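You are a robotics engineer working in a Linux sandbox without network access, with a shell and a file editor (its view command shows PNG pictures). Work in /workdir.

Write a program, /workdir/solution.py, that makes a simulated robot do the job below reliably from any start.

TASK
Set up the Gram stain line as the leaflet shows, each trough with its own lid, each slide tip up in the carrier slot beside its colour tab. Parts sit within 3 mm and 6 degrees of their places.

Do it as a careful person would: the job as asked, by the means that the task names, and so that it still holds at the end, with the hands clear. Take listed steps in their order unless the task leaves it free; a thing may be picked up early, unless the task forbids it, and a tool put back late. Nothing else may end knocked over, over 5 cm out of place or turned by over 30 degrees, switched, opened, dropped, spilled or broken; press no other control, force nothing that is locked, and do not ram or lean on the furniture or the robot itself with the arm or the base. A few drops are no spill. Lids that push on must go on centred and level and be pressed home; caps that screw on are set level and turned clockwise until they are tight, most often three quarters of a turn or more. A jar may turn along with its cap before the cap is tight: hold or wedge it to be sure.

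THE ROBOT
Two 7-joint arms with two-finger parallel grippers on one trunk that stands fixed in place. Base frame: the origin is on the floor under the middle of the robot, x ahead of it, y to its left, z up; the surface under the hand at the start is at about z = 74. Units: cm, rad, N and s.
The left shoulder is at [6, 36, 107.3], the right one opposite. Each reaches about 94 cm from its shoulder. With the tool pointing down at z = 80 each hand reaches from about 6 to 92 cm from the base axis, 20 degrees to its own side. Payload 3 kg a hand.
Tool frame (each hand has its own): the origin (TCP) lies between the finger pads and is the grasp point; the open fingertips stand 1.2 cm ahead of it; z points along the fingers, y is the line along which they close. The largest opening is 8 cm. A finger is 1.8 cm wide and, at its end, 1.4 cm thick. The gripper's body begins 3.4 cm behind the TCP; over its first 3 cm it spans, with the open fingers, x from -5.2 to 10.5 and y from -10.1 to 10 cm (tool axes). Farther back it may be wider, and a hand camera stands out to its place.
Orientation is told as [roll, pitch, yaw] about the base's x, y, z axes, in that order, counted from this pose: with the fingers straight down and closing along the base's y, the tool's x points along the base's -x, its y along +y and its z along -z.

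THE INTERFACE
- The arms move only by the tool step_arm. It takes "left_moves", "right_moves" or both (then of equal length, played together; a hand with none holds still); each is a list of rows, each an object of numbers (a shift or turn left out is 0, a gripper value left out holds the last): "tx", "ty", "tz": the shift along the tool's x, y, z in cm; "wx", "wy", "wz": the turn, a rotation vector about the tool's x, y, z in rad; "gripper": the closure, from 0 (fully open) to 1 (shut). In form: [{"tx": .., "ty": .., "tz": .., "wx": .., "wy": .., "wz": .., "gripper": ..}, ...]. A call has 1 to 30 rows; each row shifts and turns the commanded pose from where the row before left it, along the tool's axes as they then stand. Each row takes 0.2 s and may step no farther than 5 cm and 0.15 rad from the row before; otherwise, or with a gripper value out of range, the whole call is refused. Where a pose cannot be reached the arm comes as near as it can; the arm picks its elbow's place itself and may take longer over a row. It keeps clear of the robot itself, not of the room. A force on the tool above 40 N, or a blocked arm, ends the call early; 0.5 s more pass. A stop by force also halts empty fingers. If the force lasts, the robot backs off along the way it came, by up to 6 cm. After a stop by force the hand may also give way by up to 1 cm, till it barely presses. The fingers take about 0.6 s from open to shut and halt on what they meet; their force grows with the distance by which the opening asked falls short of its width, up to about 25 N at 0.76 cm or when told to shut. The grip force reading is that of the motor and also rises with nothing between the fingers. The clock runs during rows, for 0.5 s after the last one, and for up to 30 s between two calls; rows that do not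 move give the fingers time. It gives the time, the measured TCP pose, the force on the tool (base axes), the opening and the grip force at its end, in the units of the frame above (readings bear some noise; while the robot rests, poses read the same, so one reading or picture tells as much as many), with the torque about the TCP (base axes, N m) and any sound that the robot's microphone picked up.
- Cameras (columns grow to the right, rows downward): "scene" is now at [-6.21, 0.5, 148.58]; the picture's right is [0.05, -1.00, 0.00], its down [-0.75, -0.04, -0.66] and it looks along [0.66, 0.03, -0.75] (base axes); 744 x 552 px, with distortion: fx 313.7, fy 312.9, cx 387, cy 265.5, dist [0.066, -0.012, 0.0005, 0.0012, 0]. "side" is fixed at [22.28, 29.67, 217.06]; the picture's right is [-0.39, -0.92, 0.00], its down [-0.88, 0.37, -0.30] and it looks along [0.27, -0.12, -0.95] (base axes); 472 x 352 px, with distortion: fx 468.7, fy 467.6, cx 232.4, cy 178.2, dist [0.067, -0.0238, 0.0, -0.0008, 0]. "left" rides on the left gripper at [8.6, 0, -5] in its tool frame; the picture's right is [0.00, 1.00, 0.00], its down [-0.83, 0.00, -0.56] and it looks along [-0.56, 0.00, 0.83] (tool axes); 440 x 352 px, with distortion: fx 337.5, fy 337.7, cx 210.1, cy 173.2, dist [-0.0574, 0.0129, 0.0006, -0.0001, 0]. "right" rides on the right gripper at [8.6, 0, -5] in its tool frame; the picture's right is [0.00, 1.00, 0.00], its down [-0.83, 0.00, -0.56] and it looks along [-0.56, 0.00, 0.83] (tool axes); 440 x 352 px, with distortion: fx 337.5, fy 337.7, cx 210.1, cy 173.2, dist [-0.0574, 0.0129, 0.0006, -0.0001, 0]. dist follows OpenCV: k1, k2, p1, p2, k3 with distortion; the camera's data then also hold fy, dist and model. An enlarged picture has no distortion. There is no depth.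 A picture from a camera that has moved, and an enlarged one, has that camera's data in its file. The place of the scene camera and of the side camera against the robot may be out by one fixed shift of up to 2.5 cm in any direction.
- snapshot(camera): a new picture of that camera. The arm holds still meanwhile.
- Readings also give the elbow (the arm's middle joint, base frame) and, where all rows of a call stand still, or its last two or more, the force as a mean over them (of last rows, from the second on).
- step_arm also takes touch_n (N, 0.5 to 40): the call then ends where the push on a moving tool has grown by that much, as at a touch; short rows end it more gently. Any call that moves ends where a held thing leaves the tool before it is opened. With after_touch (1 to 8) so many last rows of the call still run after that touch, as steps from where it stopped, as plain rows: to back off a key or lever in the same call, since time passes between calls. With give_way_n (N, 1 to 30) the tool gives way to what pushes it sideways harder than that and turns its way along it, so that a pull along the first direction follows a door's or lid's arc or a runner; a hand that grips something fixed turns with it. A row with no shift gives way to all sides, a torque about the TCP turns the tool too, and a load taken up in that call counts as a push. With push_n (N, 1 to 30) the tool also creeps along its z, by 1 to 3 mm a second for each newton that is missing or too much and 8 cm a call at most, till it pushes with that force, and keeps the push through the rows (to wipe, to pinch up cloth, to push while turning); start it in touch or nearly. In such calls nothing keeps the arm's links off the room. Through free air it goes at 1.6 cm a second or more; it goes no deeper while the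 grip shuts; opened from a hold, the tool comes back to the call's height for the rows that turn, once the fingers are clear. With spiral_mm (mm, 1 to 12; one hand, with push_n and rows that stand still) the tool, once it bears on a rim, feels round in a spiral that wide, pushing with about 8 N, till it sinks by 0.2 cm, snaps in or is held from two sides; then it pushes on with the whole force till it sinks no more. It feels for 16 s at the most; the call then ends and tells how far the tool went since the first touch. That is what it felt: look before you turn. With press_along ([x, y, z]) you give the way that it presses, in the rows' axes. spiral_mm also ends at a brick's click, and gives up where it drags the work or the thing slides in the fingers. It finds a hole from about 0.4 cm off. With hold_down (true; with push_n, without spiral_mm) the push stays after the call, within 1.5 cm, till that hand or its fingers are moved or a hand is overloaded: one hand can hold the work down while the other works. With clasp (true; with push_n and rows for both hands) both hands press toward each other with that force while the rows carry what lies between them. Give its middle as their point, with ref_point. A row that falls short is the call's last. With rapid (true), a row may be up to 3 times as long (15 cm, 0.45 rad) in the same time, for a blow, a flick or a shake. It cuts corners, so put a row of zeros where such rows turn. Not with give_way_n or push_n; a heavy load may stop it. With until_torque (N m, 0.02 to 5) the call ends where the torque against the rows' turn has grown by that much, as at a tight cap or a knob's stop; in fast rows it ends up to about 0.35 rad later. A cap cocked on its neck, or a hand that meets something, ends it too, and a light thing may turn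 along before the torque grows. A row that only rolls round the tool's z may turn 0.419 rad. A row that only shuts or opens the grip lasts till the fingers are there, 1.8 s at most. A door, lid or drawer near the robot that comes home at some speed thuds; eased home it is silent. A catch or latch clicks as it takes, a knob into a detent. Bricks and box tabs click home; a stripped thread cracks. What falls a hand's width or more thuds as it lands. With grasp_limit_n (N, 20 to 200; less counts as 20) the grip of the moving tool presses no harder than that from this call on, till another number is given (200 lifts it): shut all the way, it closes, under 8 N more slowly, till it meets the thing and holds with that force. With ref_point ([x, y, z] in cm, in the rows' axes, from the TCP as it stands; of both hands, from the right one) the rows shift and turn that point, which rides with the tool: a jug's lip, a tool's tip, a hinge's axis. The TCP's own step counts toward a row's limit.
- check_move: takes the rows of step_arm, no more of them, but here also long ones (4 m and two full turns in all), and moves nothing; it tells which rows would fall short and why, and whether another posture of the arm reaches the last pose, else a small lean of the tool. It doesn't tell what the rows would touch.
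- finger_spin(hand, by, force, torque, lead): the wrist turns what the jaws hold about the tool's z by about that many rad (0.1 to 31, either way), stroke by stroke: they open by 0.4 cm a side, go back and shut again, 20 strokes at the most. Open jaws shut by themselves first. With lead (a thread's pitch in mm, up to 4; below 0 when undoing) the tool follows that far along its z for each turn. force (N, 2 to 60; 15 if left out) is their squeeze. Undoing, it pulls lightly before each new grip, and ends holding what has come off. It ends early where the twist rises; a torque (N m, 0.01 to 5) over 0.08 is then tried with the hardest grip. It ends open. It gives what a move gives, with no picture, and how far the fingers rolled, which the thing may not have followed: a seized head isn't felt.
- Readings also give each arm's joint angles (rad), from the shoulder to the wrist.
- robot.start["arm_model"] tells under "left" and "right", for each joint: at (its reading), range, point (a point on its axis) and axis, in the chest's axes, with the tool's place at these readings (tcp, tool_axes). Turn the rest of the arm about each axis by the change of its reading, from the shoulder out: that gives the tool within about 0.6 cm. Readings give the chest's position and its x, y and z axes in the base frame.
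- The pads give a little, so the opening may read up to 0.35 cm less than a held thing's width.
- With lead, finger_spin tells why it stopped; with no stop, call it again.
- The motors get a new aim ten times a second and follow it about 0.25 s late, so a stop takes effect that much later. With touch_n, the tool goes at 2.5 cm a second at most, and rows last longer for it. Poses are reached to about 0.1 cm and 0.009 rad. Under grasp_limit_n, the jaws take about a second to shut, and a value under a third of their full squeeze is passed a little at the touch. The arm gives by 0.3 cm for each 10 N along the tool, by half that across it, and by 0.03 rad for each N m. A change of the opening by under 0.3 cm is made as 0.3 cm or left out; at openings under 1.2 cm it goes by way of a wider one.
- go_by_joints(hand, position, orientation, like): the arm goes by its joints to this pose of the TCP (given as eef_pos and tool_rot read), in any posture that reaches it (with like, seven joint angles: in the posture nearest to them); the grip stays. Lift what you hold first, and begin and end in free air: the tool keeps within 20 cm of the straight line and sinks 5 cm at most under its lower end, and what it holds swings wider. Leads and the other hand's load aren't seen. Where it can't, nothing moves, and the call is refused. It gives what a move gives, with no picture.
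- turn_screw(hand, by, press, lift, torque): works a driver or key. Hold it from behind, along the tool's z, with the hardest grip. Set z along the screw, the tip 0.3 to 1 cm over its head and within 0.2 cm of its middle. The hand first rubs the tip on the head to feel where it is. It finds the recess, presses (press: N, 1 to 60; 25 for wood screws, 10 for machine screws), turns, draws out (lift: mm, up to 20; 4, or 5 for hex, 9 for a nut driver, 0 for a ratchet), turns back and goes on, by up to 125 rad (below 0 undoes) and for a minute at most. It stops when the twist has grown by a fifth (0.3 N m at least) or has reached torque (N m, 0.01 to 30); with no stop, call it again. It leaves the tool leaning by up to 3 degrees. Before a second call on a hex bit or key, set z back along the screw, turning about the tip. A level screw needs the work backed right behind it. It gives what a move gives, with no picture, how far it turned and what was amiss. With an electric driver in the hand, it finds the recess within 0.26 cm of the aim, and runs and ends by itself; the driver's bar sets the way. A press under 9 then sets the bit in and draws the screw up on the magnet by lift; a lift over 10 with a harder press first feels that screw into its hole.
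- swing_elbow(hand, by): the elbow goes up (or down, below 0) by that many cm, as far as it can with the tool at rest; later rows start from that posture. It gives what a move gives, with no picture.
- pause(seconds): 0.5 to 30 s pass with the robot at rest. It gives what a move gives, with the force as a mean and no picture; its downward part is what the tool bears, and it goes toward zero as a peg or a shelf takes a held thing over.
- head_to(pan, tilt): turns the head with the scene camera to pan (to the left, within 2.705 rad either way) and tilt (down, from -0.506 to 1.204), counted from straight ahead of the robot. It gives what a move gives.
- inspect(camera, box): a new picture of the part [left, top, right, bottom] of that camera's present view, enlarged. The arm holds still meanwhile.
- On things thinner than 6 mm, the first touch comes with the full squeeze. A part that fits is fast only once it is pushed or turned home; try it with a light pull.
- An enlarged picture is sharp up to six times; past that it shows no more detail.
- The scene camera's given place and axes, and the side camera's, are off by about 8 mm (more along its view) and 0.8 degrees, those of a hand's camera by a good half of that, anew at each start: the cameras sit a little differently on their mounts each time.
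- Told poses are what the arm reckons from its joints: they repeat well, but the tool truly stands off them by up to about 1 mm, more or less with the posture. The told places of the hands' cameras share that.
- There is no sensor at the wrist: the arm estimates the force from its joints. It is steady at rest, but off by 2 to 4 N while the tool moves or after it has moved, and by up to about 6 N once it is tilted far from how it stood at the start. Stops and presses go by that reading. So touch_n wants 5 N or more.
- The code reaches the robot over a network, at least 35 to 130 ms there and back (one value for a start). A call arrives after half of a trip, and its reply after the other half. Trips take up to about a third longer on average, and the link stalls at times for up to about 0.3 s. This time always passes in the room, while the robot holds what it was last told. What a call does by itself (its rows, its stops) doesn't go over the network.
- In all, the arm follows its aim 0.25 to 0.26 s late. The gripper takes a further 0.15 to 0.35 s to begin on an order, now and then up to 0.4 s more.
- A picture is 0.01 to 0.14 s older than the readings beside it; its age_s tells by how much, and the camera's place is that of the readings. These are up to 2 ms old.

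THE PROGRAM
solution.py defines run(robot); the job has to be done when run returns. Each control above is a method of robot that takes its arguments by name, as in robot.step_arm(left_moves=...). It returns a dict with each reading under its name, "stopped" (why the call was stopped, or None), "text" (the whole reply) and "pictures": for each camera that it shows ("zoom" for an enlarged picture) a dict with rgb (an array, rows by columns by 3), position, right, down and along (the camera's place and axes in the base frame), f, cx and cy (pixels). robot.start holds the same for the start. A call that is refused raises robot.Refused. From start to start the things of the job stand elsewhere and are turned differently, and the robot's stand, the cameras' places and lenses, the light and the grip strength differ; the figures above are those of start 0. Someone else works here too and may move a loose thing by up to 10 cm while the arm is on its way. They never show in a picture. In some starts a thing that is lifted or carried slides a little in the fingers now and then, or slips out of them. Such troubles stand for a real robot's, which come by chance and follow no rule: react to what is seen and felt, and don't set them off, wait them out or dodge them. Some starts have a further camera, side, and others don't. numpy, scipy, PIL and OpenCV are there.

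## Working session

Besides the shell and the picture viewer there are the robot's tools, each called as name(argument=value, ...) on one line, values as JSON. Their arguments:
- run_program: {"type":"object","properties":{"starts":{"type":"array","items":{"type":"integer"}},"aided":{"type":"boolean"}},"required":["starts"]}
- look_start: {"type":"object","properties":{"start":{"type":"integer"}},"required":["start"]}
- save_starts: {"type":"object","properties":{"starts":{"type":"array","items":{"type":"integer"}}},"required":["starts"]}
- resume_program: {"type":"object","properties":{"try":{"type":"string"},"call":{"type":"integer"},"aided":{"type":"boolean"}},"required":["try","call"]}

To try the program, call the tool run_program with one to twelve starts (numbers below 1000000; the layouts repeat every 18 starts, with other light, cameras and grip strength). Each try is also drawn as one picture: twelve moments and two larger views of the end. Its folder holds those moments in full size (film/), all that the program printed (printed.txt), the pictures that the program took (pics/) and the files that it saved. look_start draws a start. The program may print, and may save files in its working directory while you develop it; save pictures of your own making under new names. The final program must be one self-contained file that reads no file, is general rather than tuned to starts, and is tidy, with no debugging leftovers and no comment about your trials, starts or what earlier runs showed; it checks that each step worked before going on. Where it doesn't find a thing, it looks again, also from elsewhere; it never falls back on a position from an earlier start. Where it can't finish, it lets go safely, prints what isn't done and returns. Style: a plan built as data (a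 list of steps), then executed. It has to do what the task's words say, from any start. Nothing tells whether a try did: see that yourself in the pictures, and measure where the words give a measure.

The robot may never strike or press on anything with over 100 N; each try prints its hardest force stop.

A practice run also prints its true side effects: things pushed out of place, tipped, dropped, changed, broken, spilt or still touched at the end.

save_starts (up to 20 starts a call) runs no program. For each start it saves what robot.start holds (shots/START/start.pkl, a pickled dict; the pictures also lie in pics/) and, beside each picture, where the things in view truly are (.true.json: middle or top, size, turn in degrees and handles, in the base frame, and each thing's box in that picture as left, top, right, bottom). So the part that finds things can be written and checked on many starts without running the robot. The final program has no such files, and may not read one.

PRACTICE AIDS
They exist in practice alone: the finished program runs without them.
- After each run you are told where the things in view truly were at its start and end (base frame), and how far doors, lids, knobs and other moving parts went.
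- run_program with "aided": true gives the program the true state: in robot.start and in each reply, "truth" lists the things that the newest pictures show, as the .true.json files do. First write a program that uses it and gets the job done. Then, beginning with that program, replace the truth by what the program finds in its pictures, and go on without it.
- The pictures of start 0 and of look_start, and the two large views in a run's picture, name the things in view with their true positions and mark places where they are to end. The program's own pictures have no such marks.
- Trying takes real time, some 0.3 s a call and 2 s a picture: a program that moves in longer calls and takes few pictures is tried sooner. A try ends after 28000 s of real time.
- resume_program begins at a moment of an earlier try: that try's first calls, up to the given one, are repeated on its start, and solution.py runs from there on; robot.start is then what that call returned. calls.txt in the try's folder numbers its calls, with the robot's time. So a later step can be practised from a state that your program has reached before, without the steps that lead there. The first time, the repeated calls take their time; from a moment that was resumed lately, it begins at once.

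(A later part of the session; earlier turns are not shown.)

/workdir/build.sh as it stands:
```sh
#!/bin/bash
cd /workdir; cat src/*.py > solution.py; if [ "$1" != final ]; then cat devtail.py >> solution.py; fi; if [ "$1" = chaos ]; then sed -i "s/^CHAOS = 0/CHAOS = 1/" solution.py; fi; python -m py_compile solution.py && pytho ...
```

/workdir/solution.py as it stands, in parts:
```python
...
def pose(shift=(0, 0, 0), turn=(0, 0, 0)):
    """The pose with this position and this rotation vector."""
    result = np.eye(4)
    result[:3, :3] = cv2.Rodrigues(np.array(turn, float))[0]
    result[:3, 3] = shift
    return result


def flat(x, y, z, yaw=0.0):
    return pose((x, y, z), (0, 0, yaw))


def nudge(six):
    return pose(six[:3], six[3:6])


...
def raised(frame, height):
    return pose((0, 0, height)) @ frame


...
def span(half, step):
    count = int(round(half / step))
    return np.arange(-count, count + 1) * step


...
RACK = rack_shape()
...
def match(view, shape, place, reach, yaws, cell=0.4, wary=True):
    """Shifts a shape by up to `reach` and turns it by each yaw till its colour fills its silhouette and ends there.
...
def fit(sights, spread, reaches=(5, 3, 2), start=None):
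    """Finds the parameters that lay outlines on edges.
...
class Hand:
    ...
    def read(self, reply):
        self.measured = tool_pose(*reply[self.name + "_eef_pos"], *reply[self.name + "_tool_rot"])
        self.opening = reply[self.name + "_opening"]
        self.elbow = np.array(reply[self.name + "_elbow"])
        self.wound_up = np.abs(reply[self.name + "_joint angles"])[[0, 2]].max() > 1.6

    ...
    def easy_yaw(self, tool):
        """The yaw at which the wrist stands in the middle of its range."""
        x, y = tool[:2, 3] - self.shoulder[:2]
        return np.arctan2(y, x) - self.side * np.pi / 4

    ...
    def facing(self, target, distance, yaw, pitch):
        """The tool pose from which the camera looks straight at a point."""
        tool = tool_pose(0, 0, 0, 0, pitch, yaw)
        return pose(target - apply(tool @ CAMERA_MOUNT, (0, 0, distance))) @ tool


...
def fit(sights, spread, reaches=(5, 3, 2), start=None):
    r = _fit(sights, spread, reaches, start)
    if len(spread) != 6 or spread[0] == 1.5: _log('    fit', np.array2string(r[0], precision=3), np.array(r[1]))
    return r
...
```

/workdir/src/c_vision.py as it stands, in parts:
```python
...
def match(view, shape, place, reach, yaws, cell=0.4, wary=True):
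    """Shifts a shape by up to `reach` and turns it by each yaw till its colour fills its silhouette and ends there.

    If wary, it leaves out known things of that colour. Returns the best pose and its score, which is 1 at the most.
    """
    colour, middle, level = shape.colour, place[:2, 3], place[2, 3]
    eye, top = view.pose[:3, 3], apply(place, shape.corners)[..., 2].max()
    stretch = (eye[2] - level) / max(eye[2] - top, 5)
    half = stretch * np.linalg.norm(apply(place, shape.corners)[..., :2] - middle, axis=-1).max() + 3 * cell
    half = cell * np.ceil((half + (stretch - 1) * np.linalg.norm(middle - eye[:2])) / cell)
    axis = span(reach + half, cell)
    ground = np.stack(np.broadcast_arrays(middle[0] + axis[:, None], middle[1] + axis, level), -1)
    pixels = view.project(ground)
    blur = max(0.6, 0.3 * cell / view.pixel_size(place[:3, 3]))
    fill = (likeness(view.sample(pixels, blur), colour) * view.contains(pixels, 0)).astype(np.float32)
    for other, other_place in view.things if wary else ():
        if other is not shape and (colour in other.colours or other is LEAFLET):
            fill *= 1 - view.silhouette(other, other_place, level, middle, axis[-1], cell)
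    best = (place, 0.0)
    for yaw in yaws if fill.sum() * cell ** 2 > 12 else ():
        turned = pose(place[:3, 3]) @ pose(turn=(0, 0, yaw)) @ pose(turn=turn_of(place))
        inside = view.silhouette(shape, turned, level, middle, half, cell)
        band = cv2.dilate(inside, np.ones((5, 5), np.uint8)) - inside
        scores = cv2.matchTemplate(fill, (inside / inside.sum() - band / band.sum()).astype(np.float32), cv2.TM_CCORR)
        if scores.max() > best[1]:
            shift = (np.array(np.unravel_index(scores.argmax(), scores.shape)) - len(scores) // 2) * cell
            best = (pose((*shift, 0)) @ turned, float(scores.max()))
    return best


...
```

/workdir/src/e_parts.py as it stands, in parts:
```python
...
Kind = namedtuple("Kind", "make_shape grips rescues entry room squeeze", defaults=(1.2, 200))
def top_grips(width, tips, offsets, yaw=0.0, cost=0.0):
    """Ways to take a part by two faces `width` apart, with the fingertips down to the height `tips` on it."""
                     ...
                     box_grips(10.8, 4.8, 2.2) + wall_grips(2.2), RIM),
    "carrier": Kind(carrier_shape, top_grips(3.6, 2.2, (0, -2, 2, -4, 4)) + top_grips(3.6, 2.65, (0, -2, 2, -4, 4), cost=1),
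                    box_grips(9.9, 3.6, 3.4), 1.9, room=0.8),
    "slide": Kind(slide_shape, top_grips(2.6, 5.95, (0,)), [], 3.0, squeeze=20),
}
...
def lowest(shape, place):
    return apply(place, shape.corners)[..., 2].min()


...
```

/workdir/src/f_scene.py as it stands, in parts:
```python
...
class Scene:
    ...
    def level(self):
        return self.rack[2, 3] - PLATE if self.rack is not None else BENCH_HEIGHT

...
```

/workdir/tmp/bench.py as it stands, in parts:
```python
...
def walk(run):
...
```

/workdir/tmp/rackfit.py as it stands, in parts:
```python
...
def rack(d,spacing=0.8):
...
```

```bash
cd /workdir && cat src/f_scene.py
```

```text
# ---------------------------------------------------------------- the bench

TIP_COLOURS = ["white", "orange", "yellow", "blue", "pink", "green"]
# Views of the rack for a hand's camera: how far toward the hand's side it looks, distance, yaw and pitch.
RACK_VIEWS = [(0, 44, 0, 0.1), (8, 24, 0, -0.35), (8, 24, 1.1, 0), (8, 24, 0, 0.4), (8, 24, -1.1, 0), (2, 19, 0, 0)]
# Points of bare bench and the middles of the patches in which parts are looked for, in the rack's frame.
BARE_BENCH = np.array([(x, y, -PLATE) for x in np.arange(-17, 10, 1.0) for y in np.arange(-45, 45, 1.0)
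                       if x < -9 or x > 7 or abs(y) > 24])
PATCHES = [[(x, y) for x in (-11, 8, 27) for y in (side - 18, side, side + 18)] for side in (44, 0, -44)]


class Scene:
    """The robot, and what it knows of the bench."""

    def __init__(self, robot):
        self.robot = robot
        self.hands = [Hand(robot, "left"), Hand(robot, "right")]
        self.head = Camera()
        self.overview = robot.start["pictures"]["scene"]
        self.rack = self.stand = self.leaflet = None
        self.parts = {}

    def level(self):
        return self.rack[2, 3] - PLATE if self.rack is not None else BENCH_HEIGHT

    def things(self, without=None):
        """Shape and pose of all that is known to stand on the bench."""
        known = [(RACK, self.rack), (RACK_PLATE, self.rack), (STAND, self.stand), (LEAFLET, self.leaflet)]
        known += [(part.shape, part.place) for part in self.parts.values() if part is not without]
        return [(shape, place) for shape, place in known if place is not None]

    def clearance(self, shape, place, without=None):
        return min([gap(shape, place, *thing) for thing in self.things(without)], default=3.0)

    def route(self, hand, start, end, load=None, held=None):
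        """The two corners of the lowest way from start to end that passes clear over everything."""
        bodies = [(hand.shape(), np.eye(4))]
        floor = self.level() + 9
        if load is not None:
            bodies.append((load.shape, held))
            floor = 1 + max([highest(part.shape, part.place) for part in self.parts.values() if part is not load
                             and part.place is not None and not part.seated and not part.is_slide],
                            default=self.level() + 1)
        for rise in range(20):
            corners = [raised(tool, max(0, rise + floor - min(lowest(shape, tool @ offset) for shape, offset in bodies)))
                       for tool in (start, end)]
            if all(min(self.clearance(shape, tool @ offset, load), lowest(shape, tool @ offset) - self.level()) > 0.99
                   for tool in hand.leg(*corners, 2.0) for shape, offset in bodies):
                break
        return corners

    def travel(self, hand, end, opening=None):
        """Takes an empty hand to a pose above the things, with the other hand out of its way."""
        self.park_all(but=hand)
        hand.move(self.route(hand, hand.aim, end) + [end], opening=opening)
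        hand.raise_elbow()

    def park(self, hand):
        if hand.resting():
            return
        with suppress(Trouble):
            hand.move(self.route(hand, hand.aim, hand.rest) + [hand.rest], opening=FULL_OPENING)
            hand.raise_elbow()
        if hand.wound_up or not hand.resting():
            with suppress(Trouble):
                hand.move([at_height(hand.aim, max(hand.aim[2, 3], hand.rest[2, 3]))])
            hand.unwind()

    def park_all(self, but=None):
        for hand in self.hands:
            if hand is not but:
                self.park(hand)

    def look(self, hand):
        view = hand.camera.view(hand.picture())
        view.things = self.things() + [(Shape(finger_blocks(hand.opening)), hand.aim)]
        return view

    def zoom(self, points):
        """An enlarged picture from the head that holds these points."""
        whole = self.head.view(self.overview)
        pixels = whole.project(points)
        low = pixels.min(0).clip(0, whole.size - 41)
        high = pixels.max(0).clip(low + 40, whole.size - 1)
        return self.robot.inspect(camera="scene", box=[int(edge) for edge in (*low, *high)])["pictures"]["zoom"]

    def watch(self, frame, half_x, half_y, height):
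        """A view from the head of the space that stands on this rectangle."""
        box = list(itertools.product((-half_x, half_x), (-half_y, half_y), (0, height)))
        view = self.head.view(self.zoom(apply(frame, box)))
        view.things = self.things()
        return view

    def turn_head(self, pan):
        self.robot.head_to(pan=float(pan), tilt=self.robot.start["head pan, tilt"][1])
        self.overview = self.robot.snapshot(camera="scene")["pictures"]["scene"]

    def find_rack(self):
        """Finds the rack roughly with the head, which turns from side to side if need be, and then faces it."""
        for pan in (0, 0.6, -0.6):
            self.turn_head(pan)
            middle = flat(0, 0, 0, pan) @ flat(55, 0, BENCH_HEIGHT + PLATE)
            self.head.balance(self.overview, apply(middle @ flat(10, 0, 0), BARE_BENCH))
            place, score = match(self.head.view(self.overview), RACK, pose(middle[:3, 3]), 35, span(0.5, 0.05), 0.3)
            self.head.balance(self.overview, apply(place, BARE_BENCH))
            view = self.watch(place, 14, 30, 2)
            place, score = match(view, RACK, place, 9, span(0.06, 0.015), 0.25)
            if score * settle(view, RACK, place, (1.5, 1.5, 1.5, 0.015, 0.015, 0.03), (8, 6, 4, 3, 2))[1] > 0.15:
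                self.rack = place
                self.turn_head(np.arctan2(place[1, 3], place[0, 3]))
                return
        raise Trouble("the rack was not found")

    def calibrate(self, hand, first):
        """Finds how a hand's camera sits by looking at the rack from several sides. The first hand also places the rack."""
        pictures = []
        for aside, distance, yaw, pitch in RACK_VIEWS:
            tool = hand.facing(apply(self.rack, (0, aside * hand.side, 0)), distance, yaw_of(self.rack) + yaw, pitch)
            if np.isfinite(hand.strain(tool)) and hand.can_follow([tool]):
                self.travel(hand, tool)
                pictures.append(hand.picture())
                if len(pictures) == 1:
                    hand.camera.balance(pictures[0], apply(self.rack, BARE_BENCH))
                    if first:
                        self.rack = match(hand.camera.view(pictures[0]), RACK, self.rack, 9, span(0.06, 0.015), 0.25)[0]
                        hand.camera.balance(pictures[0], apply(self.rack, BARE_BENCH))
        views = [hand.camera.view(picture) for picture in pictures]
        for view in views:
            view.things = [(Shape(finger_blocks(hand.opening)), view.told @ inv(CAMERA_MOUNT))]
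        rack_spread = (1.5, 1.5, 0.1, 0.02) if first else (0.15, 0.15, 0.05, 0.003)
        values, shares = fit([(view, RACK, lambda v, view=view: (view.told @ nudge(v), self.rack @ flat(*v[6:])))
                              for view in views], (0.5, 0.5, 0.6, 0.012, 0.012, 0.012, *rack_spread), (16, 10, 6, 4, 3, 2))
        if len(views) < 3 or np.median(shares) < 0.5:
            raise Trouble(f"the {hand.name} camera could not be calibrated")
        hand.camera.correction = nudge(values)
        if first:
            self.rack = self.rack @ flat(*values[6:])
        self.park(hand)

    def calibrate_head(self):
        view = self.watch(self.rack, 16, 30, 2)
        apparent = match(view, RACK, self.rack, 9, span(0.06, 0.015), 0.25)[0]
        rough = inv(view.told) @ self.rack @ inv(apparent) @ view.told
        view.pose = view.told @ rough
        values, _ = fit([(view, RACK, lambda v: (view.told @ rough @ nudge(v), self.rack))],
                        (1.5, 1.5, 1.5, 0.015, 0.015, 0.015), (6, 4, 3, 2))
        self.head.correction = rough @ nudge(values)
        self.head.balance(self.overview, apply(self.rack, BARE_BENCH))

    def find_leaflet(self):
        """Finds the leaflet, so that the hands can keep clear of it."""
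        behind = at_height(self.rack @ flat(24, 0, 0), self.level())
        view = self.watch(behind @ flat(4, 0, 0), 20, 36, 24)
        leaflet, score = match(view, LEAFLET, behind @ LEAFLET_LEAN, 18, span(0.4, 0.05), 0.8)
        if score > 0.3:
            self.leaflet = track(view, LEAFLET, leaflet, (0.8, 0.8, 0, 0, 0.02, 0.04), leaflet @ inv(LEAFLET_LEAN))[0]

    def find_stand(self):
        """Finds the slide stand, with the head or else with a hand. Returns the colours of the tabs and of the slides."""
        behind = at_height(self.rack @ flat(14, 0, 0), self.level())
        dots = np.array(list(itertools.product((-0.2, 0, 0.2), (-0.6, 0, 0.6))))
        tabs = [apply(self.rack, [(x + a, TAB_ROW + b, 1.0) for a, b in dots]) for x in SLOTS]
        for view in itertools.chain([self.watch(behind @ flat(-4, 0, 0), 14, 27, 8)],
                                    self.peer(apply(behind, (-6, -3, 2)), 48, (-0.6, 0.6, 0))):
            stand = match(view, STAND, behind, 10, span(0.3, 0.03), 0.3)[0]
            stand, share = settle(view, STAND, stand, (0.4, 0.4, 0, 0, 0, 0.02), (6, 4, 2))
            tips = [apply(stand, [(0, y + b, SLIDE_FOOT + 6.5 + a) for a, b in dots]) for y in HOLDERS]
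            colours, likenesses = zip(*(read_colours(view, patches, TIP_COLOURS) for patches in (tabs, tips)))
            if min(share, *likenesses) > 0.25:
                self.stand = stand
                return colours
        raise Trouble("the slide stand or the colour tabs could not be made out")

    def regions(self):
        return [[at_height(self.rack @ flat(x, y, 0), self.level()) for x, y in patches] for patches in PATCHES]

    def survey(self):
        """Looks over the whole bench with the head for the parts, as they stand at first."""
        regions = [(self.watch(middles[4], 30, 30, 6), middles) for middles in self.regions()]
        for part in self.parts.values():
            if part.place is None:
                finds = []
                for view, middles in regions:
                    view.things = self.things()
                    finds.append(search(view, part.shape, middles, 10))
                place, merit = max(finds, key=lambda find: find[1])
                part.lost = merit < 0.3
                part.place = None if part.lost else place

    def peer(self, target, distance, turns):
        """Yields views of a point from the nearer hand's camera, with the wrist turned this far from its easy yaw."""
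        hand = min(self.hands, key=lambda hand: np.linalg.norm(hand.shoulder - target))
        for turn in turns:
            tools = [hand.facing(target, distance, hand.easy_yaw(pose(target)) + turn, pitch) for pitch in (0, -0.3, 0.3)]
            for tool in tools:
                if (np.isfinite(hand.strain(tool)) and self.clearance(gripper_shape(FULL_OPENING), tool) > 2
                        and hand.can_follow([tool])):
                    self.travel(hand, tool, FULL_OPENING)
                    yield self.look(hand)
                    break

    def outlooks(self, part):
        """Yields views in which to look for a part, each with the middles of the patches to be searched in it."""
        if part.place is not None:
            self.park_all()
            middle = flat(*part.place[:2, 3], self.level())
            yield self.watch(middle, 20, 20, 8), [middle @ flat(x, y, 0) for x in (-6, 6) for y in (-6, 6)]
        for middles in self.regions():
            self.park_all()
            yield self.watch(middles[4], 30, 30, 6), middles
        for middles in self.regions():
            for view in self.peer(middles[1][:3, 3] + (10, 0, 0), 48, (0,)):
                yield view, middles

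    def examine(self, part, lead, guesses):
        """Looks from all round at the place of a lead, to tell how a part lies there. Returns its pose, or None."""
        shape, target = part.shape, (lead @ part.shape.middle)[:3, 3]
        views = list(self.peer(target, 25, (-2, -0.7, 0.7, 2)))
        for view in views:
            view.things = [thing for thing in view.things if thing[0] is not shape]
        return self.identify(views, part, target, guesses) if len(views) > 1 else None

    def identify(self, views, part, target, guesses):
        """Finds the pose of a part that may lie any way up, and lean on other things."""
        shape = part.shape
        finds = [align(views, shape, guess, (0.3, 0.3, 0.3, 0.03, 0.03, 0.03)) for guess in guesses]
        for rest in part.rests[:3] if not part.is_slide and max(merit for _, merit in finds) < 0.8 else ():
            leads = [match(view, shape, flat(*target[:2], self.level() + height) @ rest, 8, span(1.5, 0.2), 0.4, wary)[0]
                     for view in views for height, wary in ((0, True), (1.6, True), (1.6, False), (7, True))]
            leads.sort(key=lambda lead: -sum(rate(view, shape, lead, lead[None], 8)[0] for view in views))
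            finds += [align(views, shape, lead, (0.6, 0.6, 0.6, 0.2, 0.2, 0.12), 10) for lead in leads[:2]]
        place, merit = max(finds, key=lambda find: find[1])
        for again in range(4):
            place, merit = part.refit(views, place)
            if again and not 0.3 < merit < 0.8:
                break
        # An open trough has much the same outline as one with its lid on.
        covering = part.step.kind == "lid" and place[2, 3] > self.level() + 5
        return place if merit > (0.8 if covering else 0.55) else None

    def find_again(self, part, seat):
        """Looks for a part near where it was last, then over the whole bench. Returns its pose."""
        tried = []
        for lead in self.leads(part, seat):
            if all(apart(lead, other) > 4 for other in tried):
                tried.append(lead)
                guesses = [guess for guess in (lead, part.place, seat) if guess is not None and apart(lead, guess) < 6]
                place = self.examine(part, lead, guesses)
                if place is not None:
                    flattened = part.flattened(place, self.level())
                    return place if flattened is None else flattened
        raise Trouble("it was not found")

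    def leads(self, part, seat):
        """Yields rough poses at which a lost part may be, the likeliest first."""
        last = [] if part.place is None else [part.place]
        if part.is_slide or last and apart(part.place, seat) < 2:
            yield from last + [seat]
        for view, middles in self.outlooks(part) if not part.is_slide else ():
            view.things = self.things(part)
            place, score = max((match(view, part.shape, middle @ rest, 10, span(1.5, 0.25), 0.5)
                                for middle in middles for rest in part.rests[:3]), key=lambda found: found[1])
            if score > 0.3:
                yield place
            yield from last
            last = []
```

```bash
cd /workdir && cat src/g_job.py; cat devtail.py | head -80
```

```text
# ---------------------------------------------------------------- handling

LOOK_BACK = 8.0
ATTEMPTS = 10
ROUNDS = 3
# How a load may shift between the pads: mostly down, and round the line along which they close.
HOLD_SPREAD = (0.1, 0.06, 0.4, 0.008, 0.02, 0.008)

Transfer = namedtuple("Transfer", "hand grip goal")


class Job(Scene):
    """Carries out the plan."""

    def __init__(self, robot):
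        super().__init__(robot)
        self.troubles = (Trouble, robot.Refused)
        self.busy = None

    def prepare(self):
        """Calibrates the cameras, draws up the plan and finds the parts."""
        self.park_all()
        self.find_rack()
        for hand in self.hands:
            self.calibrate(hand, first=hand is self.hands[0])
        self.calibrate_head()
        self.find_leaflet()
        tab_colours, tip_colours = self.find_stand()
        self.parts = {(step.kind, step.colour): Part(step) for step in make_plan(tab_colours)}
        for colour, y in zip(tip_colours, HOLDERS):
            self.parts["slide", colour].place = self.stand @ flat(0, y, SLIDE_FOOT)
        self.survey()

    def goal(self, part):
        """Where a part belongs. The slides follow the carrier, which has some play in the pan."""
        if not part.is_slide:
            return self.rack @ part.step.seat
        carrier = self.parts[part.step.after]
        return carrier.place @ inv(carrier.step.seat) @ part.step.seat

    def crowding(self, part, place, grip):
        """How tight it is for the gripper to take or leave a part at this pose: infinite if there is no room."""
        tool = place @ grip.tcp
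        way = [backed(tool, distance) for distance in (0, 2.5, 5, LOOK_BACK)]
        fingers = Shape(finger_blocks(grip.width + part.kind.room))
        finger_gap = min(self.clearance(fingers, frame, part) for frame in way[:2])
        if finger_gap < 0.1 or lowest(fingers, tool) < self.level() + 0.15:
            return np.inf
        palm_gap = min(gap(PALM, tool, part.shape, place), lowest(PALM, tool) - self.level(),
                       *(self.clearance(PALM, frame, part) for frame in way))
        if palm_gap < 0.35:
            return np.inf
        return float(ramp(finger_gap, 0.8, 0.1) + 2 * ramp(palm_gap, 1.5, 0.35))

    def transfers(self, part, origin, goals, grips):
        """Yields the ways in which one hand can take a part from origin to one of the goals, the best first."""
        queue, at_origin = [], {}
        for hand, grip in itertools.product(self.hands, grips):
            take = origin @ grip.tcp
            effort = grip.cost + hand.effort(take) + 0.3 * sum(earlier is grip for earlier in part.tried)
            for goal in goals if np.isfinite(effort) else ():
                leave = goal @ grip.tcp
                cost = effort + hand.effort(leave)
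                if np.isfinite(cost):
                    winding = abs(hand.coordinates(take)[5] - hand.coordinates(leave)[5])
                    camera_beyond = leave[:3, 0] @ self.rack[:3, 0] > 0.5
                    cost += 0.1 * winding + camera_beyond * (6 if part.is_slide else 0.7)
                    queue.append((cost, len(queue), False, Transfer(hand, grip, goal)))
        heapq.heapify(queue)
        while queue:
            cost, number, complete, transfer = heapq.heappop(queue)
            if complete:
                yield transfer
                continue
            if id(transfer.grip) not in at_origin:
                at_origin[id(transfer.grip)] = self.crowding(part, origin, transfer.grip)
            cost += at_origin[id(transfer.grip)]
            cost += self.crowding(part, transfer.goal, transfer.grip) if np.isfinite(cost) else 0
            if np.isfinite(cost):
                heapq.heappush(queue, (cost, number, True, transfer))

    def feasible(self, part, transfer):
        """Whether the arm can really follow a transfer, from where it is now."""
        hand, grip, goal = transfer
        take, leave = part.place @ grip.tcp, goal @ grip.tcp
        above = backed(take, LOOK_BACK)
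        approach = self.route(hand, hand.aim, above) + [above] if apart(hand.aim, above) > 2 else []
        return hand.can_follow(approach + [take] + self.route(hand, take, leave, part, inv(grip.tcp))
                               + [leave, backed(leave, LOOK_BACK)])

    def choose(self, part, transfers):
        """The first of the transfers that is feasible, or None."""
        for transfer in itertools.islice(transfers, 30):
            self.park_all(but=transfer.hand)
            if self.feasible(part, transfer):
                return transfer
        return None

    def free_spots(self, part, seat):
        """Frames on bare bench near a part, within reach of a hand that also reaches the seat. Each comes in its free yaws."""
        self.park_all()
        view = self.watch(self.rack, 24, 56, 0)
        footprint = [(x, y, 0) for x in span(6.5, 0.8) for y in span(4, 0.8)]
        middles = [at_height(self.rack @ flat(x, y, 0), self.level()) for x in (-14, -7, 0, 7) for y in span(48, 4)]
        groups = []
        for middle in sorted(middles, key=lambda middle: apart(middle, part.place)):
            if len(groups) < 8 and any(hand.reaches(middle) and hand.reaches(seat) for hand in self.hands):
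                spots = [middle @ flat(0, 0, 0, yaw) for yaw in np.arange(6) * np.pi / 6]
                spots = [spot for spot in spots if self.clearance(part.shape, spot, part) > 2 and np.quantile(
                    contrast(view.sample(view.project(apply(spot, footprint)), 1.5), np.ones(3)), 0.97) < 0.35]
                groups += [spots + [spot @ HALF_TURN for spot in spots]] if spots else []
        return sum(groups, [])

    def detour(self, part, seat, every):
        """A transfer to a free spot, on which the part is nearer to upright or easier to take on from; or None."""
        grips = [grip for grip in every if tilt_of(part.place @ grip.tcp @ DOWN) < MOST_LEAN
                 and np.isfinite(self.crowding(part, part.place, grip))]
        spots = self.free_spots(part, seat) if grips else []
        for number, rest in enumerate(part.rests[:part.nearest_rest(part.place)[0] + 1]):
            verdicts = {}

            def leads_on(transfer):
                if id(transfer.goal) not in verdicts:
                    spot = transfer.goal @ inv(rest)
                    onward = [spot @ flat(0, 0, 0, yaw) @ better for yaw in span(np.pi, np.pi / 2)[1:]
                              for better in part.rests[:number]] or [seat, seat @ HALF_TURN]
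                    verdicts[id(transfer.goal)] = any(self.transfers(part, transfer.goal, onward, every))
                return verdicts[id(transfer.goal)]

            goals = [spot @ rest @ side for spot in spots for side in (np.eye(4), HALF_TURN)[:1 + bool(number)]]
            transfer = self.choose(part, filter(leads_on, self.transfers(part, part.place, goals, grips)))
            if transfer:
                return transfer
        return None

    def next_transfer(self, part, seat):
        """The transfer that takes a part to its seat or else on a detour, by an ordinary grip if that can be."""
        for grips in (part.kind.grips, part.kind.grips + part.kind.rescues):
            transfer = (self.choose(part, self.transfers(part, part.place, [seat, seat @ HALF_TURN], grips))
                        or not part.is_slide and self.detour(part, seat, grips))
            if transfer:
                return transfer
        if not part.is_slide:
            grips, rest = part.pinches()
            goals = [spot @ rest for spot in self.free_spots(part, seat)]
            transfer = self.choose(part, self.transfers(part, part.place, goals, grips))
        if not transfer:
            raise Trouble("no hand can take it to its place")
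        return transfer

    def measure(self, view, part):
        """The pose of a part that should be near the place that is known for it."""
        flattened = part.flattened(part.place, self.level())
        if part.is_slide:
            place, share = track(view, part.shape, part.place, (0.2, 0.2, 0.1, 0.015, 0.04, 0.03))
        elif flattened is None:
            place, share = track(view, part.shape, part.place, (0.2, 0.2, 0.12, 0.02, 0.02, 0.02))
        else:
            starts = [flattened, match(view, part.shape, flattened, 2.5, span(0.15, 0.03), 0.15)[0]]
            place, share = max((track(view, part.shape, start, (0.3, 0.3, 0.06, 0.002, 0.002, 0.03))
                                for start in starts), key=lambda found: found[1])
        if share < 0.5:
            raise Trouble("it is not where it was")
        return place

    def pick(self, part, transfer):
        """Takes hold of a part. Returns False if the transfer must be chosen anew, as when the part has been moved."""
        hand, grip, _ = transfer
        self.travel(hand, backed(part.place @ grip.tcp, LOOK_BACK), grip.width + part.kind.room)
        if not self.feasible(part, transfer):
            part.tried += [grip] * 10
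            return False
        expected, part.place = part.place, self.measure(self.look(hand), part)
        shift = inv(expected) @ part.place
        if np.linalg.norm(shift[:3, 3]) > 1.5 or np.linalg.norm(turn_of(shift)) > 0.12:
            return False
        tool = part.place @ grip.tcp
        if hand.feel([backed(tool, LOOK_BACK - 1.5), tool]):
            if np.linalg.norm(hand.aim[:3, 3] - tool[:3, 3]) > 0.5:
                raise Trouble("the hand met something on its way down")
            hand.move([backed(hand.aim, 0.2)])
        hand.grip(0, grasp_limit_n=part.kind.squeeze)
        if not max(grip.width - 0.45, 0.1) < hand.opening < grip.width + 0.3:
            raise Trouble("the fingers did not close on it")
        self.take_up(hand, part, grip)
        return True

    def take_up(self, hand, part, grip):
        """Measures how a part sits in the fingers that have closed on it, before it is lifted."""
        view = self.look(hand)
        if part.is_slide:
            place = self.measure(view, part)
        else:
            # The pads have centred the part between them and turned it square to them.
            off = inv(hand.aim) @ part.place @ grip.tcp
            place = hand.aim @ pose(off[:3, 3] * (1, 0, 1), turn_of(off) * (0, 1, 0)) @ inv(grip.tcp)
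            if outline(view, part.shape, place).worth.sum() > 12:
                seen, share = settle(view, part.shape, place, (0.1, 0.05, 0.06, 0.004, 0.004, 0.006), pivot=hand.aim)
                if share < 0.55:
                    seen, share = track(view, part.shape, place, (0.3, 0.08, 0.2, 0.02, 0.04, 0.02), hand.aim)
                if share < 0.5:
                    raise Trouble("it has moved from where it was")
                place = seen
        hand.origin, hand.held = place, inv(hand.aim) @ place
        hand.load, part.place, part.seated = part, None, False

    def check_hold(self, hand):
        """Measures how the load has shifted in the fingers. Returns the view, in which the load is now known."""
        view, shape = self.look(hand), hand.load.shape
        place = hand.aim @ hand.held
        if outline(view, shape, place).worth.sum() > 12:
            pivot = flat(*hand.aim[:3, 3], np.arctan2(-hand.aim[0, 1], hand.aim[1, 1]))
            seen, share = track(view, shape, place, HOLD_SPREAD, pivot)
            if share < 0.5:
                seen, share = track(view, shape, place, np.multiply(HOLD_SPREAD, (6, 1, 2, 1, 7, 1)), pivot)
            if share < 0.5:
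                raise Trouble("it is not seen in the hand")
            if displacement(view, shape, place, seen) > 2.5:
                hand.held = inv(hand.aim) @ seen
        view.things.append((shape, hand.aim @ hand.held))
        return view

    def sight_seat(self, view, part):
        """Where a part's seat shows in a hand's view, going by the rack and by what sits in it."""
        pivot = pose(self.goal(part)[:3, 3])
        bearers = [(RACK, self.rack)] + [(other.shape, other.place) for other in self.parts.values() if other.seated
                                         and other is not part and other.step.kind in ("trough", "drip pan")]
        values, _ = fit([(view, shape, lambda v, place=place: (view.pose, pivot @ flat(*v) @ inv(pivot) @ place))
                         for shape, place in bearers], (0.15, 0.15, 0.05, 0.002), (10, 6, 3, 2))
        drift = pivot @ flat(*values) @ inv(pivot)
        if part.is_slide:
            carrier = self.parts[part.step.after]
            carrier.place = inv(drift) @ line_up(view, carrier.shape, drift @ self.goal(carrier))
        return drift @ self.goal(part)

    def carry(self, hand, goal):
        """Carries the load to above a pose, and looks how it has fared."""
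        corners = self.route(hand, hand.aim, goal @ inv(hand.held), hand.load, hand.held)
        hand.move(corners, 3.5)
        self.check_hold(hand)
        return at_height(goal, (corners[1] @ hand.held)[2, 3])

    def insert(self, hand, goal):
        """Lowers the load into its seat, lined up with what the hand's camera shows of both."""
        part, aside = hand.load, np.eye(4)
        hover = part.kind.entry + 0.7
        if hand.feel([place @ inv(hand.held) for place in (self.carry(hand, goal), raised(goal, hover))]):
            raise Trouble("it met something above its place")
        for look in range(8):
            seat = aside @ turned_like(self.sight_seat(self.check_hold(hand), part), goal)
            above, home = (raised(seat, height) @ inv(hand.held) for height in (hover, -0.4))
            off = inv(seat) @ hand.aim @ hand.held
            if look % 3 < 2 and (np.linalg.norm(off[:2, 3]) > 0.3 or np.linalg.norm(turn_of(off)) > 0.025):
                hand.move([above], 1)
                continue
            hand.feel([above, above, home], 0.25)
            if not part.is_slide and (hand.measured @ hand.held - seat)[2, 3] > 0.2:
                hand.feel_round()
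                self.check_hold(hand)
            reached = hand.measured @ hand.held
            if reached[2, 3] - seat[2, 3] < min(0.42 * part.kind.entry, 0.5) and tilt_of(reached) < 0.05:
                return
            # A part that hangs on the rim leans away from it.
            if tilt_of(reached) > 0.035:
                aside = pose((*0.25 * unit(reached[:2, 2]), 0)) @ aside
            hand.move([raised(hand.aim, hover + seat[2, 3] - lowest(part.shape, reached))], 1)
        raise Trouble("it does not go into its place")

    def set_down(self, hand, goal):
        """Carries the load to a pose, and lowers it there till it stands."""
        if not hand.feel([place @ inv(hand.held) for place in (self.carry(hand, goal), raised(goal, 0.8))]):
            hand.feel([raised(goal, -0.3) @ inv(hand.held)], 0.25)

    def release(self, hand, part):
        if hand.load is part:
            part.place, hand.load = hand.measured @ hand.held, None
        hand.grip(hand.opening + part.kind.room)
        hand.move([backed(hand.aim, LOOK_BACK)], 2.5)

    def note_place(self, part, seat, place):
        """Notes whether a part that was seen at this pose sits in the seat that was seen with it."""
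        part.seated, part.lost = part.fits(seat, place), False
        part.place = self.goal(part) if part.seated else place

    def inspect_seat(self, view, part):
        """Measures a part that was just let go against its seat. If it seems amiss it counts as lost."""
        seat = self.sight_seat(view, part)
        spread = (0.1, 0.1, 0.15, 0.02, 0.04, 0.03) if part.is_slide else (0.15, 0.15, 0.15, 0.02, 0.02, 0.02)
        place, share = track(view, part.shape, seat, spread)
        if share > 0.6 and part.fits(seat, place):
            self.note_place(part, seat, place)
        else:
            part.lost = True

    def attempt(self, part):
        """One try at bringing a part to its place, or a stage nearer to it."""
        seat = self.goal(part)
        if part.lost:
            self.note_place(part, seat, self.find_again(part, seat))
            if part.seated:
                return
        hand, grip, goal = transfer = self.next_transfer(part, seat)
        direct = apart(goal, seat) < 0.01
        self.busy = hand
        if not self.pick(part, transfer):
            return
        part.tried.append(grip)
        if direct:
            self.insert(hand, goal)
            self.release(hand, part)
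            self.inspect_seat(self.look(hand), part)
        else:
            self.set_down(hand, goal)
            self.release(hand, part)
            part.lost = part.flattened(goal, self.level()) is None

    def recover(self, hand, part):
        """After a trouble: puts back what the hand still holds, and leaves it empty and clear of the things."""
        try:
            if hand.load is part and hand.opening > 0.05:
                hand.raise_elbow()
                self.set_down(hand, hand.origin)
        except self.troubles:
            if hand.opening > 0.05:
                hand.feel([raised(hand.aim, self.level() - lowest(part.shape, hand.aim @ hand.held))])
        finally:
            fallen = hand.load is part and hand.opening <= 0.05
            self.release(hand, part)
            if fallen:
                part.place = flat(*part.place[:2, 3], self.level(), yaw_of(part.place))

    def do_step(self, part):
        """Tries till the part is in its place, or till the same trouble has come for the third time."""
        troubles = Counter()
        for _ in range(ATTEMPTS):
            self.busy = None
            try:
                self.attempt(part)
            except self.troubles as trouble:
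                print(f"{part.name}: {trouble}")
                troubles[str(trouble)] += 1
                part.lost = True
                if self.busy is not None:
                    self.recover(self.busy, part)
            if part.seated or troubles and (self.busy is None or max(troubles.values()) == 3):
                return

    def review(self):
        """Looks over the rack with the head. A part that does not show in its seat counts as lost."""
        self.park_all()
        view = self.watch(self.rack, 9, 24, 10)
        for part in self.parts.values():
            if part.seated and outline(view, part.shape, part.place).worth.sum() > 12:
                if settle(view, part.shape, part.place, (0.15, 0.15, 0.15, 0.01, 0.01, 0.01))[1] < 0.4:
                    part.seated, part.lost = False, True

    def missing(self):
        return [part.name for part in self.parts.values() if not part.seated] if self.parts else ["every step"]

    def execute(self):
        """Goes through the plan, and again for the steps that have failed."""
        for _ in range(ROUNDS):
            try:
                if not self.parts:
                    self.prepare()
                for part in self.parts.values():
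                    if not part.seated and (part.step.after is None or self.parts[part.step.after].seated):
                        self.do_step(part)
                self.review()
            except self.troubles as trouble:
                print(f"Interrupted: {trouble}")
            if not self.missing():
                return


def run(robot):
    job = Job(robot)
    job.execute()
    print("Not done: " + ", ".join(job.missing()) if job.missing() else "The stain line is set up.")


# ================================================================ dev hooks
import pickle as _pk, os as _os, time as _tm, traceback as _tb
from PIL import Image as _I, ImageDraw as _D
np.set_printoptions(precision=2, suppress=True, linewidth=200)
_S = dict(n=0, clock=0, pic=0, t0=_tm.time(), rec=[])
def _log(*a):
    with open('log.txt', 'a') as f: print('%5.1f' % _S['clock'], *a, file=f)
def _pp(T):
    if T is None: return 'None'
    e = Rotation.from_matrix(T[:3, :3]).as_euler('xyz'); return '[%.2f %.2f %.2f|%.3f %.3f %.3f]' % (*T[:3, 3], *e)
def _true(p):
    c = p.step.colour; t = _S.get('T', {}).get({'trough': c + ' stain trough', 'lid': c + ' trough lid', 'drip pan': 'drip pan', 'carrier': 'slide carrier', 'slide': c + '-tipped slide'}[p.step.kind])
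    return 'TRUE %s yaw %s tilt %s z %s' % (t['centre'], t.get('yaw'), t.get('tilt'), t.get('foot_top_z')) if t else ''
class _Proxy:
    def __init__(s, r): s._r = r; s.start = r.start; s.Refused = r.Refused
    def __getattr__(s, name):
        def call(**kw):
            rep = getattr(s._r, name)(**kw); _S['n'] += 1
            _S['clock'] = rep.get('clock', _S['clock'])
            if _S['clock'] > 1500 or _tm.time() - _S['t0'] > 3000: raise SystemError('dev budget')
            for t in rep.get('truth', ()): _S.setdefault('T', {})[t['name']] = t
            with open('rec.pk', 'ab') as f: _pk.dump((name, kw, rep), f)
            if name == 'step_arm':
                h = 'left' if 'left_moves' in kw else 'right'
                _log('  #%d' % _S['n'], h[0], len(kw[h + '_moves']), {k: v for k, v in kw.items() if 'moves' not in k} or '', rep[h + '_eef_pos'], rep[h + '_tool_rot'], 'F', rep[h + '_force'], 'o', rep[h + '_opening'], (rep['stopped'] or '').split('): ')[-1][:32], [k + str(v)[:80] for k, v in rep.items() if 'out of reach' in k] or '', [str(v) for k, v in rep.items() if 'sound' in k or 'hear' in k] or '')
            elif name == 'go_by_joints': _log('  #%d UNWIND' % _S['n'], rep[kw['hand'] + '_joint angles'], rep['stopped'])
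            elif name == 'swing_elbow': _log('  #%d swing' % _S['n'], rep[kw['hand'] + '_elbow'], rep[kw['hand'] + '_joint angles'])
            elif name == 'check_move' and 'short' in rep['text']: _log('  #%d check' % _S['n'], rep['text'])
            return rep
        return call
def _draw(view, items, tag):
    im = np.clip(view.rgb * 150, 0, 255); I = _I.fromarray((255 * (im / 255) ** 0.8).astype(np.uint8)); d = _D.Draw(I)
    for sh, pl in items:
        line = outline(view, sh, pl)
        if len(line.points):
            for u, v in view.project(apply(pl, line.points)): d.point([u + .5, v + .5], fill=(0, 255, 0))
    if view.size[0] == 440: I = I.rotate(180)
    _D.Draw(I).text((2, 2), '%d %s' % (_S['n'], tag), fill=(255, 255, 0)); _os.makedirs('ov', exist_ok=True)
    _S['pic'] += 1; I.save('ov/%03d_%03d_%s.jpg' % (_S['n'], _S['pic'], tag), quality=88)
_track, _settle, _fit, _align = track, settle, fit, align
def track(view, shape, place, spread, pivot=None):
    r = _track(view, shape, place, spread, pivot); pv = flat(*place[:3, 3], yaw_of(place)) if pivot is None else pivot
    _log('    track', shape.colour, _pp(inv(pv) @ r[0] @ inv(place) @ pv), '%.2f' % r[1]); _draw(view, [(shape, r[0])], 'track'); return r
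def settle(view, shape, place, spread, reaches=(4, 3, 2), pivot=None):
    r = _settle(view, shape, place, spread, reaches, pivot)
    if view.size[0] == 440 or len(shape.blocks) > 5 or spread[0] == 0.15: _log('    settle', shape.colour, _pp(r[0]), '%.2f' % r[1]); _draw(view, [(shape, r[0])], 'settle')
    return r
def fit(sights, spread, reaches=(5, 3, 2), start=None):
    r = _fit(sights, spread, reaches, start)
    if len(spread) != 6 or spread[0] == 1.5: _log('    fit', np.array2string(r[0], precision=3), np.array(r[1]))
    return r
def _tag(job, sh):
    for n in ('RACK', 'RACK_PLATE', 'STAND', 'LEAFLET'):
        if sh is globals()[n]: return n
    for k, p in job.parts.items():
        if p.shape is sh: return k
    return float(2 * abs(sh.highs[0, 1]))
def _dumpview(job, v): return dict({k: getattr(v, k) for k in ('told', 'pose', 'focal', 'centre', 'distortion', 'size')}, rgb=v.rgb.astype(np.float16), things=[(_tag(job, sh), pl) for sh, pl in v.things])
def _truth(p):
    c = p.step.colour; return _S.get('T', {}).get({'trough': c + ' stain trough', 'lid': c + ' trough lid', 'drip pan': 'drip pan', 'carrier': 'slide carrier', 'slide': c + '-tipped slide'}[p.step.kind])
_identify = Scene.identify
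def identify(self, views, part, target, guesses):
    t = _tm.process_time(); r = _identify(self, views, part, target, guesses)
    _pk.dump(dict(views=[_dumpview(self, v) for v in views], key=(part.step.kind, part.step.colour), target=target, guesses=guesses, truth=_truth(part), result=r, rack=self.rack), open('id_%03d.pk' % _S['n'], 'wb'))
    _log('IDENT', part.name, len(views), 'target', target, r is not None and ((r @ part.shape.middle)[:3, 3], 'tilt %.0f' % np.degrees(tilt_of(r))), _true(part), '(%.0fs)' % (_tm.process_time() - t))
    return r
Scene.identify = identify
def _wrap(cls, name, show=None):
    f = getattr(cls, name)
    def g(self, *a, **k):
        t = _tm.process_time(); r = f(self, *a, **k)
        _log(name, *[x.name for x in a if hasattr(x, 'name')], show(self, r, *a) if show else '', '(%.1fs)' % (_tm.process_time() - t)); return r
    setattr(cls, name, g)
_wrap(Scene, 'find_rack', lambda s, r: _pp(s.rack)); _wrap(Scene, 'calibrate', lambda s, r, h: (_pp(s.rack), h.camera.bench_colour))
_wrap(Scene, 'find_stand', lambda s, r: (r, _pp(s.stand), _pp(s.leaflet)))
_wrap(Scene, 'survey', lambda s, r: [p.name for p in s.parts.values() if p.lost]); _wrap(Scene, 'find_again', lambda s, r, *a: _pp(r)); _wrap(Job, 'review', lambda s, r: [p.name for p in s.parts.values() if not p.seated]); _wrap(Job, 'free_spots', lambda s, r, *a: len(r))
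_wrap(Job, 'choose', lambda s, r, *a: r and (r.hand.name, r.grip.width, _pp(r.goal @ r.grip.tcp @ DOWN), _pp(a[0].place @ r.grip.tcp @ DOWN)))
_wrap(Job, 'inspect_seat', lambda s, r, v, p: (p.seated, _pp(p.place))); _wrap(Job, 'detour'); _wrap(Job, 'recover')
```

```bash
cd /workdir && python - <<'E'
import re
def sub(f,a,b):
    s=open(f).read(); assert s.count(a)==1,(f,a,s.count(a)); open(f,'w').write(s.replace(a,b))
sub('src/c_vision.py',"stretch = (eye[2] - level) / max(eye[2] - top, 5)","stretch = max(1, (eye[2] - level) / max(eye[2] - top, 5))")
sub('src/g_job.py',"""        self.troubles = (Trouble, robot.Refused)
""","""        # A picture that holds nothing to fit ends in a numerical error, which is a trouble like any other.
        self.troubles = (Trouble, robot.Refused, ValueError, IndexError, cv2.error)
""")
E
./build.sh final; python -m pyflakes solution.py; awk 'length>120{print FILENAME": "FNR": "length}' src/*.py; python -m pycodestyle --max-line-length=120 solution.py 2>&1 | head -20; python -c "
import numpy as np; print(issubclass(np.linalg.LinAlgError, ValueError))"; sed -n 80,200p devtail.py; python - <<'E'
import re,ast
s=open('/workdir/solution.py').read(); t=ast.parse(s)
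names=set()
for n in ast.walk(t):
    if isinstance(n,(ast.FunctionDef,ast.ClassDef)): names.add(n.name)
for n in t.body:
    if isinstance(n,ast.Assign):
        for x in ast.walk(n.targets[0]):
            if isinstance(x,ast.Name): names.add(x.id)
for n in sorted(names):
    if len(re.findall(r'\b'+n+r'\b',s))<2: print('unused',n)
E
```

```text
src/e_parts.py: 47: 124
src/f_scene.py: 45: 121
src/f_scene.py: 115: 124
src/f_scene.py: 132: 123
src/f_scene.py: 159: 122
src/f_scene.py: 194: 122
src/f_scene.py: 228: 121
src/g_job.py: 101: 127
python3.13: No module named pycodestyle
True
_wrap(Job, 'inspect_seat', lambda s, r, v, p: (p.seated, _pp(p.place))); _wrap(Job, 'detour'); _wrap(Job, 'recover')
_wrap(Job, 'pick', lambda s, r, p, t: (r, _pp(t.hand.origin), _true(p))); _wrap(Job, 'check_hold', lambda s, r, h: (_pp(h.aim @ h.held), _true(h.load)))
_wrap(Job, 'release', lambda s, r, h, p: (_pp(p.place), _true(p)))
CHAOS = 0
if CHAOS:
    _carry = Job.carry
    def carry(self, hand, goal):
        part = hand.load; rng = _S.setdefault('rng', np.random.default_rng(int(abs(self.robot.start['left_eef_pos'][0]) * 1000)))
        if not hasattr(part, 'dropped') and not part.is_slide:
            part.dropped = True
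            if rng.random() < {'trough': .6, 'lid': .25, 'drip pan': .6, 'carrier': .9}[part.step.kind]:
                a, b = self.route(hand, hand.aim, goal @ inv(hand.held), hand.load, hand.held)
                d = np.linalg.norm(a[:2, 3] - b[:2, 3]); f = min(rng.uniform(2, 16) / d, .85)
                ca, cb = hand.coordinates(a), hand.coordinates(b)
                c = ca + f * (cb - ca); c[2] += 1; c[3:5] += rng.uniform(-1, 1, 2) * (.45, .2) * (part.step.kind != 'lid'); e = c + (cb - ca) * min(7 / d, 1 - f) * (1, 1, 0, 0, 0, 1)
                hand.move([a, leaning_pose(c)], 3.5)
                try: hand.play(hand.leg(hand.aim, leaning_pose(e), 3.5) + [leaning_pose(e)], opening=min(8, hand.opening + 1.5))
                except Trouble: pass
                hand.grip(0)
                _log('CHAOS', part.name); raise Trouble('dropped on purpose')
        return _carry(self, hand, goal)
    Job.carry = carry
    _plan = make_plan
    _do = Job.do_step
    def do_step(self, part):
        if part.is_slide: part.seated = True; part.shape = Shape([block(.01, .01, 0, .01)] + slide_shape('blue').blocks) if 0 else part.shape
        else: _do(self, part)
    Job.do_step = do_step
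_run = run
def run(robot):
    _pk.dump(robot.start, open('rec.pk', 'wb'))
    try: _run(_Proxy(robot))
    except Exception: print(_tb.format_exc()); _log(_tb.format_exc())
    print('clock', _S['clock'], 'real %.0f' % (_tm.time() - _S['t0']), 'calls', _S['n'])
unused run
python3.13: No module named pyflakes
```

```bash
cd /workdir && python - <<'E'
def sub(f,a,b):
    s=open(f).read(); assert s.count(a)==1,(f,a,s.count(a)); open(f,'w').write(s.replace(a,b))
sub('src/e_parts.py','''    "carrier": Kind(carrier_shape, top_grips(3.6, 2.2, (0, -2, 2, -4, 4)) + top_grips(3.6, 2.65, (0, -2, 2, -4, 4), cost=1),
''','''    "carrier": Kind(carrier_shape,
                    top_grips(3.6, 2.2, (0, -2, 2, -4, 4)) + top_grips(3.6, 2.65, (0, -2, 2, -4, 4), cost=1),
''')
f='src/f_scene.py'
sub(f,'''            corners = [raised(tool, max(0, rise + floor - min(lowest(shape, tool @ offset) for shape, offset in bodies)))
                       for tool in (start, end)]
''','''            corners = [raised(tool, max(0, *(rise + floor - lowest(shape, tool @ offset) for shape, offset in bodies)))
                       for tool in (start, end)]
''')
sub(f,'"""Finds how a hand\'s camera sits by looking at the rack from several sides. The first hand also places the rack."""','"""Finds how a hand\'s camera sits, from several views of the rack. The first hand also places the rack."""')
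sub(f,'''        values, shares = fit([(view, RACK, lambda v, view=view: (view.told @ nudge(v), self.rack @ flat(*v[6:])))
                              for view in views], (0.5, 0.5, 0.6, 0.012, 0.012, 0.012, *rack_spread), (16, 10, 6, 4, 3, 2))
''','''        sights = [(view, RACK, lambda v, view=view: (view.told @ nudge(v), self.rack @ flat(*v[6:]))) for view in views]
        values, shares = fit(sights, (0.5, 0.5, 0.6, 0.012, 0.012, 0.012, *rack_spread), (16, 10, 6, 4, 3, 2))
''')
sub(f,'"""Finds the slide stand, with the head or else with a hand. Returns the colours of the tabs and of the slides."""','"""Finds the slide stand, with the head or else a hand. Returns the colours of the tabs and of the slides."""')
sub(f,'''            tools = [hand.facing(target, distance, hand.easy_yaw(pose(target)) + turn, pitch) for pitch in (0, -0.3, 0.3)]
            for tool in tools:
''','''            for pitch in (0, -0.3, 0.3):
                tool = hand.facing(target, distance, hand.easy_yaw(pose(target)) + turn, pitch)
''')
sub(f,'''            leads = [match(view, shape, flat(*target[:2], self.level() + height) @ rest, 8, span(1.5, 0.2), 0.4, wary)[0]
''','''            spot = flat(*target[:2], self.level()) @ rest
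            leads = [match(view, shape, raised(spot, height), 8, span(1.5, 0.2), 0.4, wary)[0]
''')
sub('src/g_job.py','"""Frames on bare bench near a part, within reach of a hand that also reaches the seat. Each comes in its free yaws."""','"""Frames on bare bench near a part, in all their free yaws, for a hand that also reaches the seat."""')
E
./build.sh final; awk 'length>120{print FILENAME": "FNR": "length}' src/*.py; grep -n -B3 -A2 '^# -----' solution.py | head -60; tail -c 300 solution.py | cat -A | tail -4; grep -nE 'Counter|heapq|suppress|lru_cache|linear_sum' solution.py | wc -l
```

```text
15-from scipy.spatial.transform import Rotation
16-
17-
18:# ---------------------------------------------------------------- poses
19-
20-def pose(shift=(0, 0, 0), turn=(0, 0, 0)):
--
86-    return np.arange(-count, count + 1) * step
87-
88-
89:# ---------------------------------------------------------------- shapes
90-
91-Block = namedtuple("Block", "low high colour upright_radius level_radius", defaults=(None, 0.0, 0.0))
--
217-              block(9.1, 2.8, -8.2, -4.7, x=6.55), block(10, 10, -22, -11)])
218-
219-
220:# ---------------------------------------------------------------- seeing
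221-
222-# Hue (degrees), its tolerance and the least saturation, once the bench has been balanced to grey.
--
596-    return trials[(darkness.mean(2).min(1) - moves ** 2 @ (0.02, 4)).argmax()]
597-
598-
599:# ---------------------------------------------------------------- moving
600-
601-DOWN = pose(turn=(0, np.pi, 0))
--
810-        return pose(target - apply(tool @ CAMERA_MOUNT, (0, 0, distance))) @ tool
811-
812-
813:# ---------------------------------------------------------------- the parts
814-
815-HALF_TURN = flat(0, 0, 0, np.pi)
--
948-    return place if place[:3, 0] @ reference[:3, 0] >= 0 else place @ HALF_TURN
949-
950-
951:# ---------------------------------------------------------------- the bench
952-
953-TIP_COLOURS = ["white", "orange", "yellow", "blue", "pink", "green"]
--
1215-                yield place
1216-            yield from last
1217-            last = []
1218:# ---------------------------------------------------------------- handling
1219-
1220-LOOK_BACK = 8.0
def run(robot):$
    job = Job(robot)$
    job.execute()$
    print("Not done: " + ", ".join(job.missing()) if job.missing() else "The stain line is set up.")$
13
```

```bash
cd /workdir && printf '\n\n' >> src/f_scene.py && ./build.sh final && sed -n 1214,1223p solution.py && mkdir -p tmp/src_v4 && cp src/*.py tmp/src_v4/ && ./build.sh
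```

```text
            if score > 0.3:
                yield place
            yield from last
            last = []


# ---------------------------------------------------------------- handling

LOOK_BACK = 8.0
ATTEMPTS = 10
```

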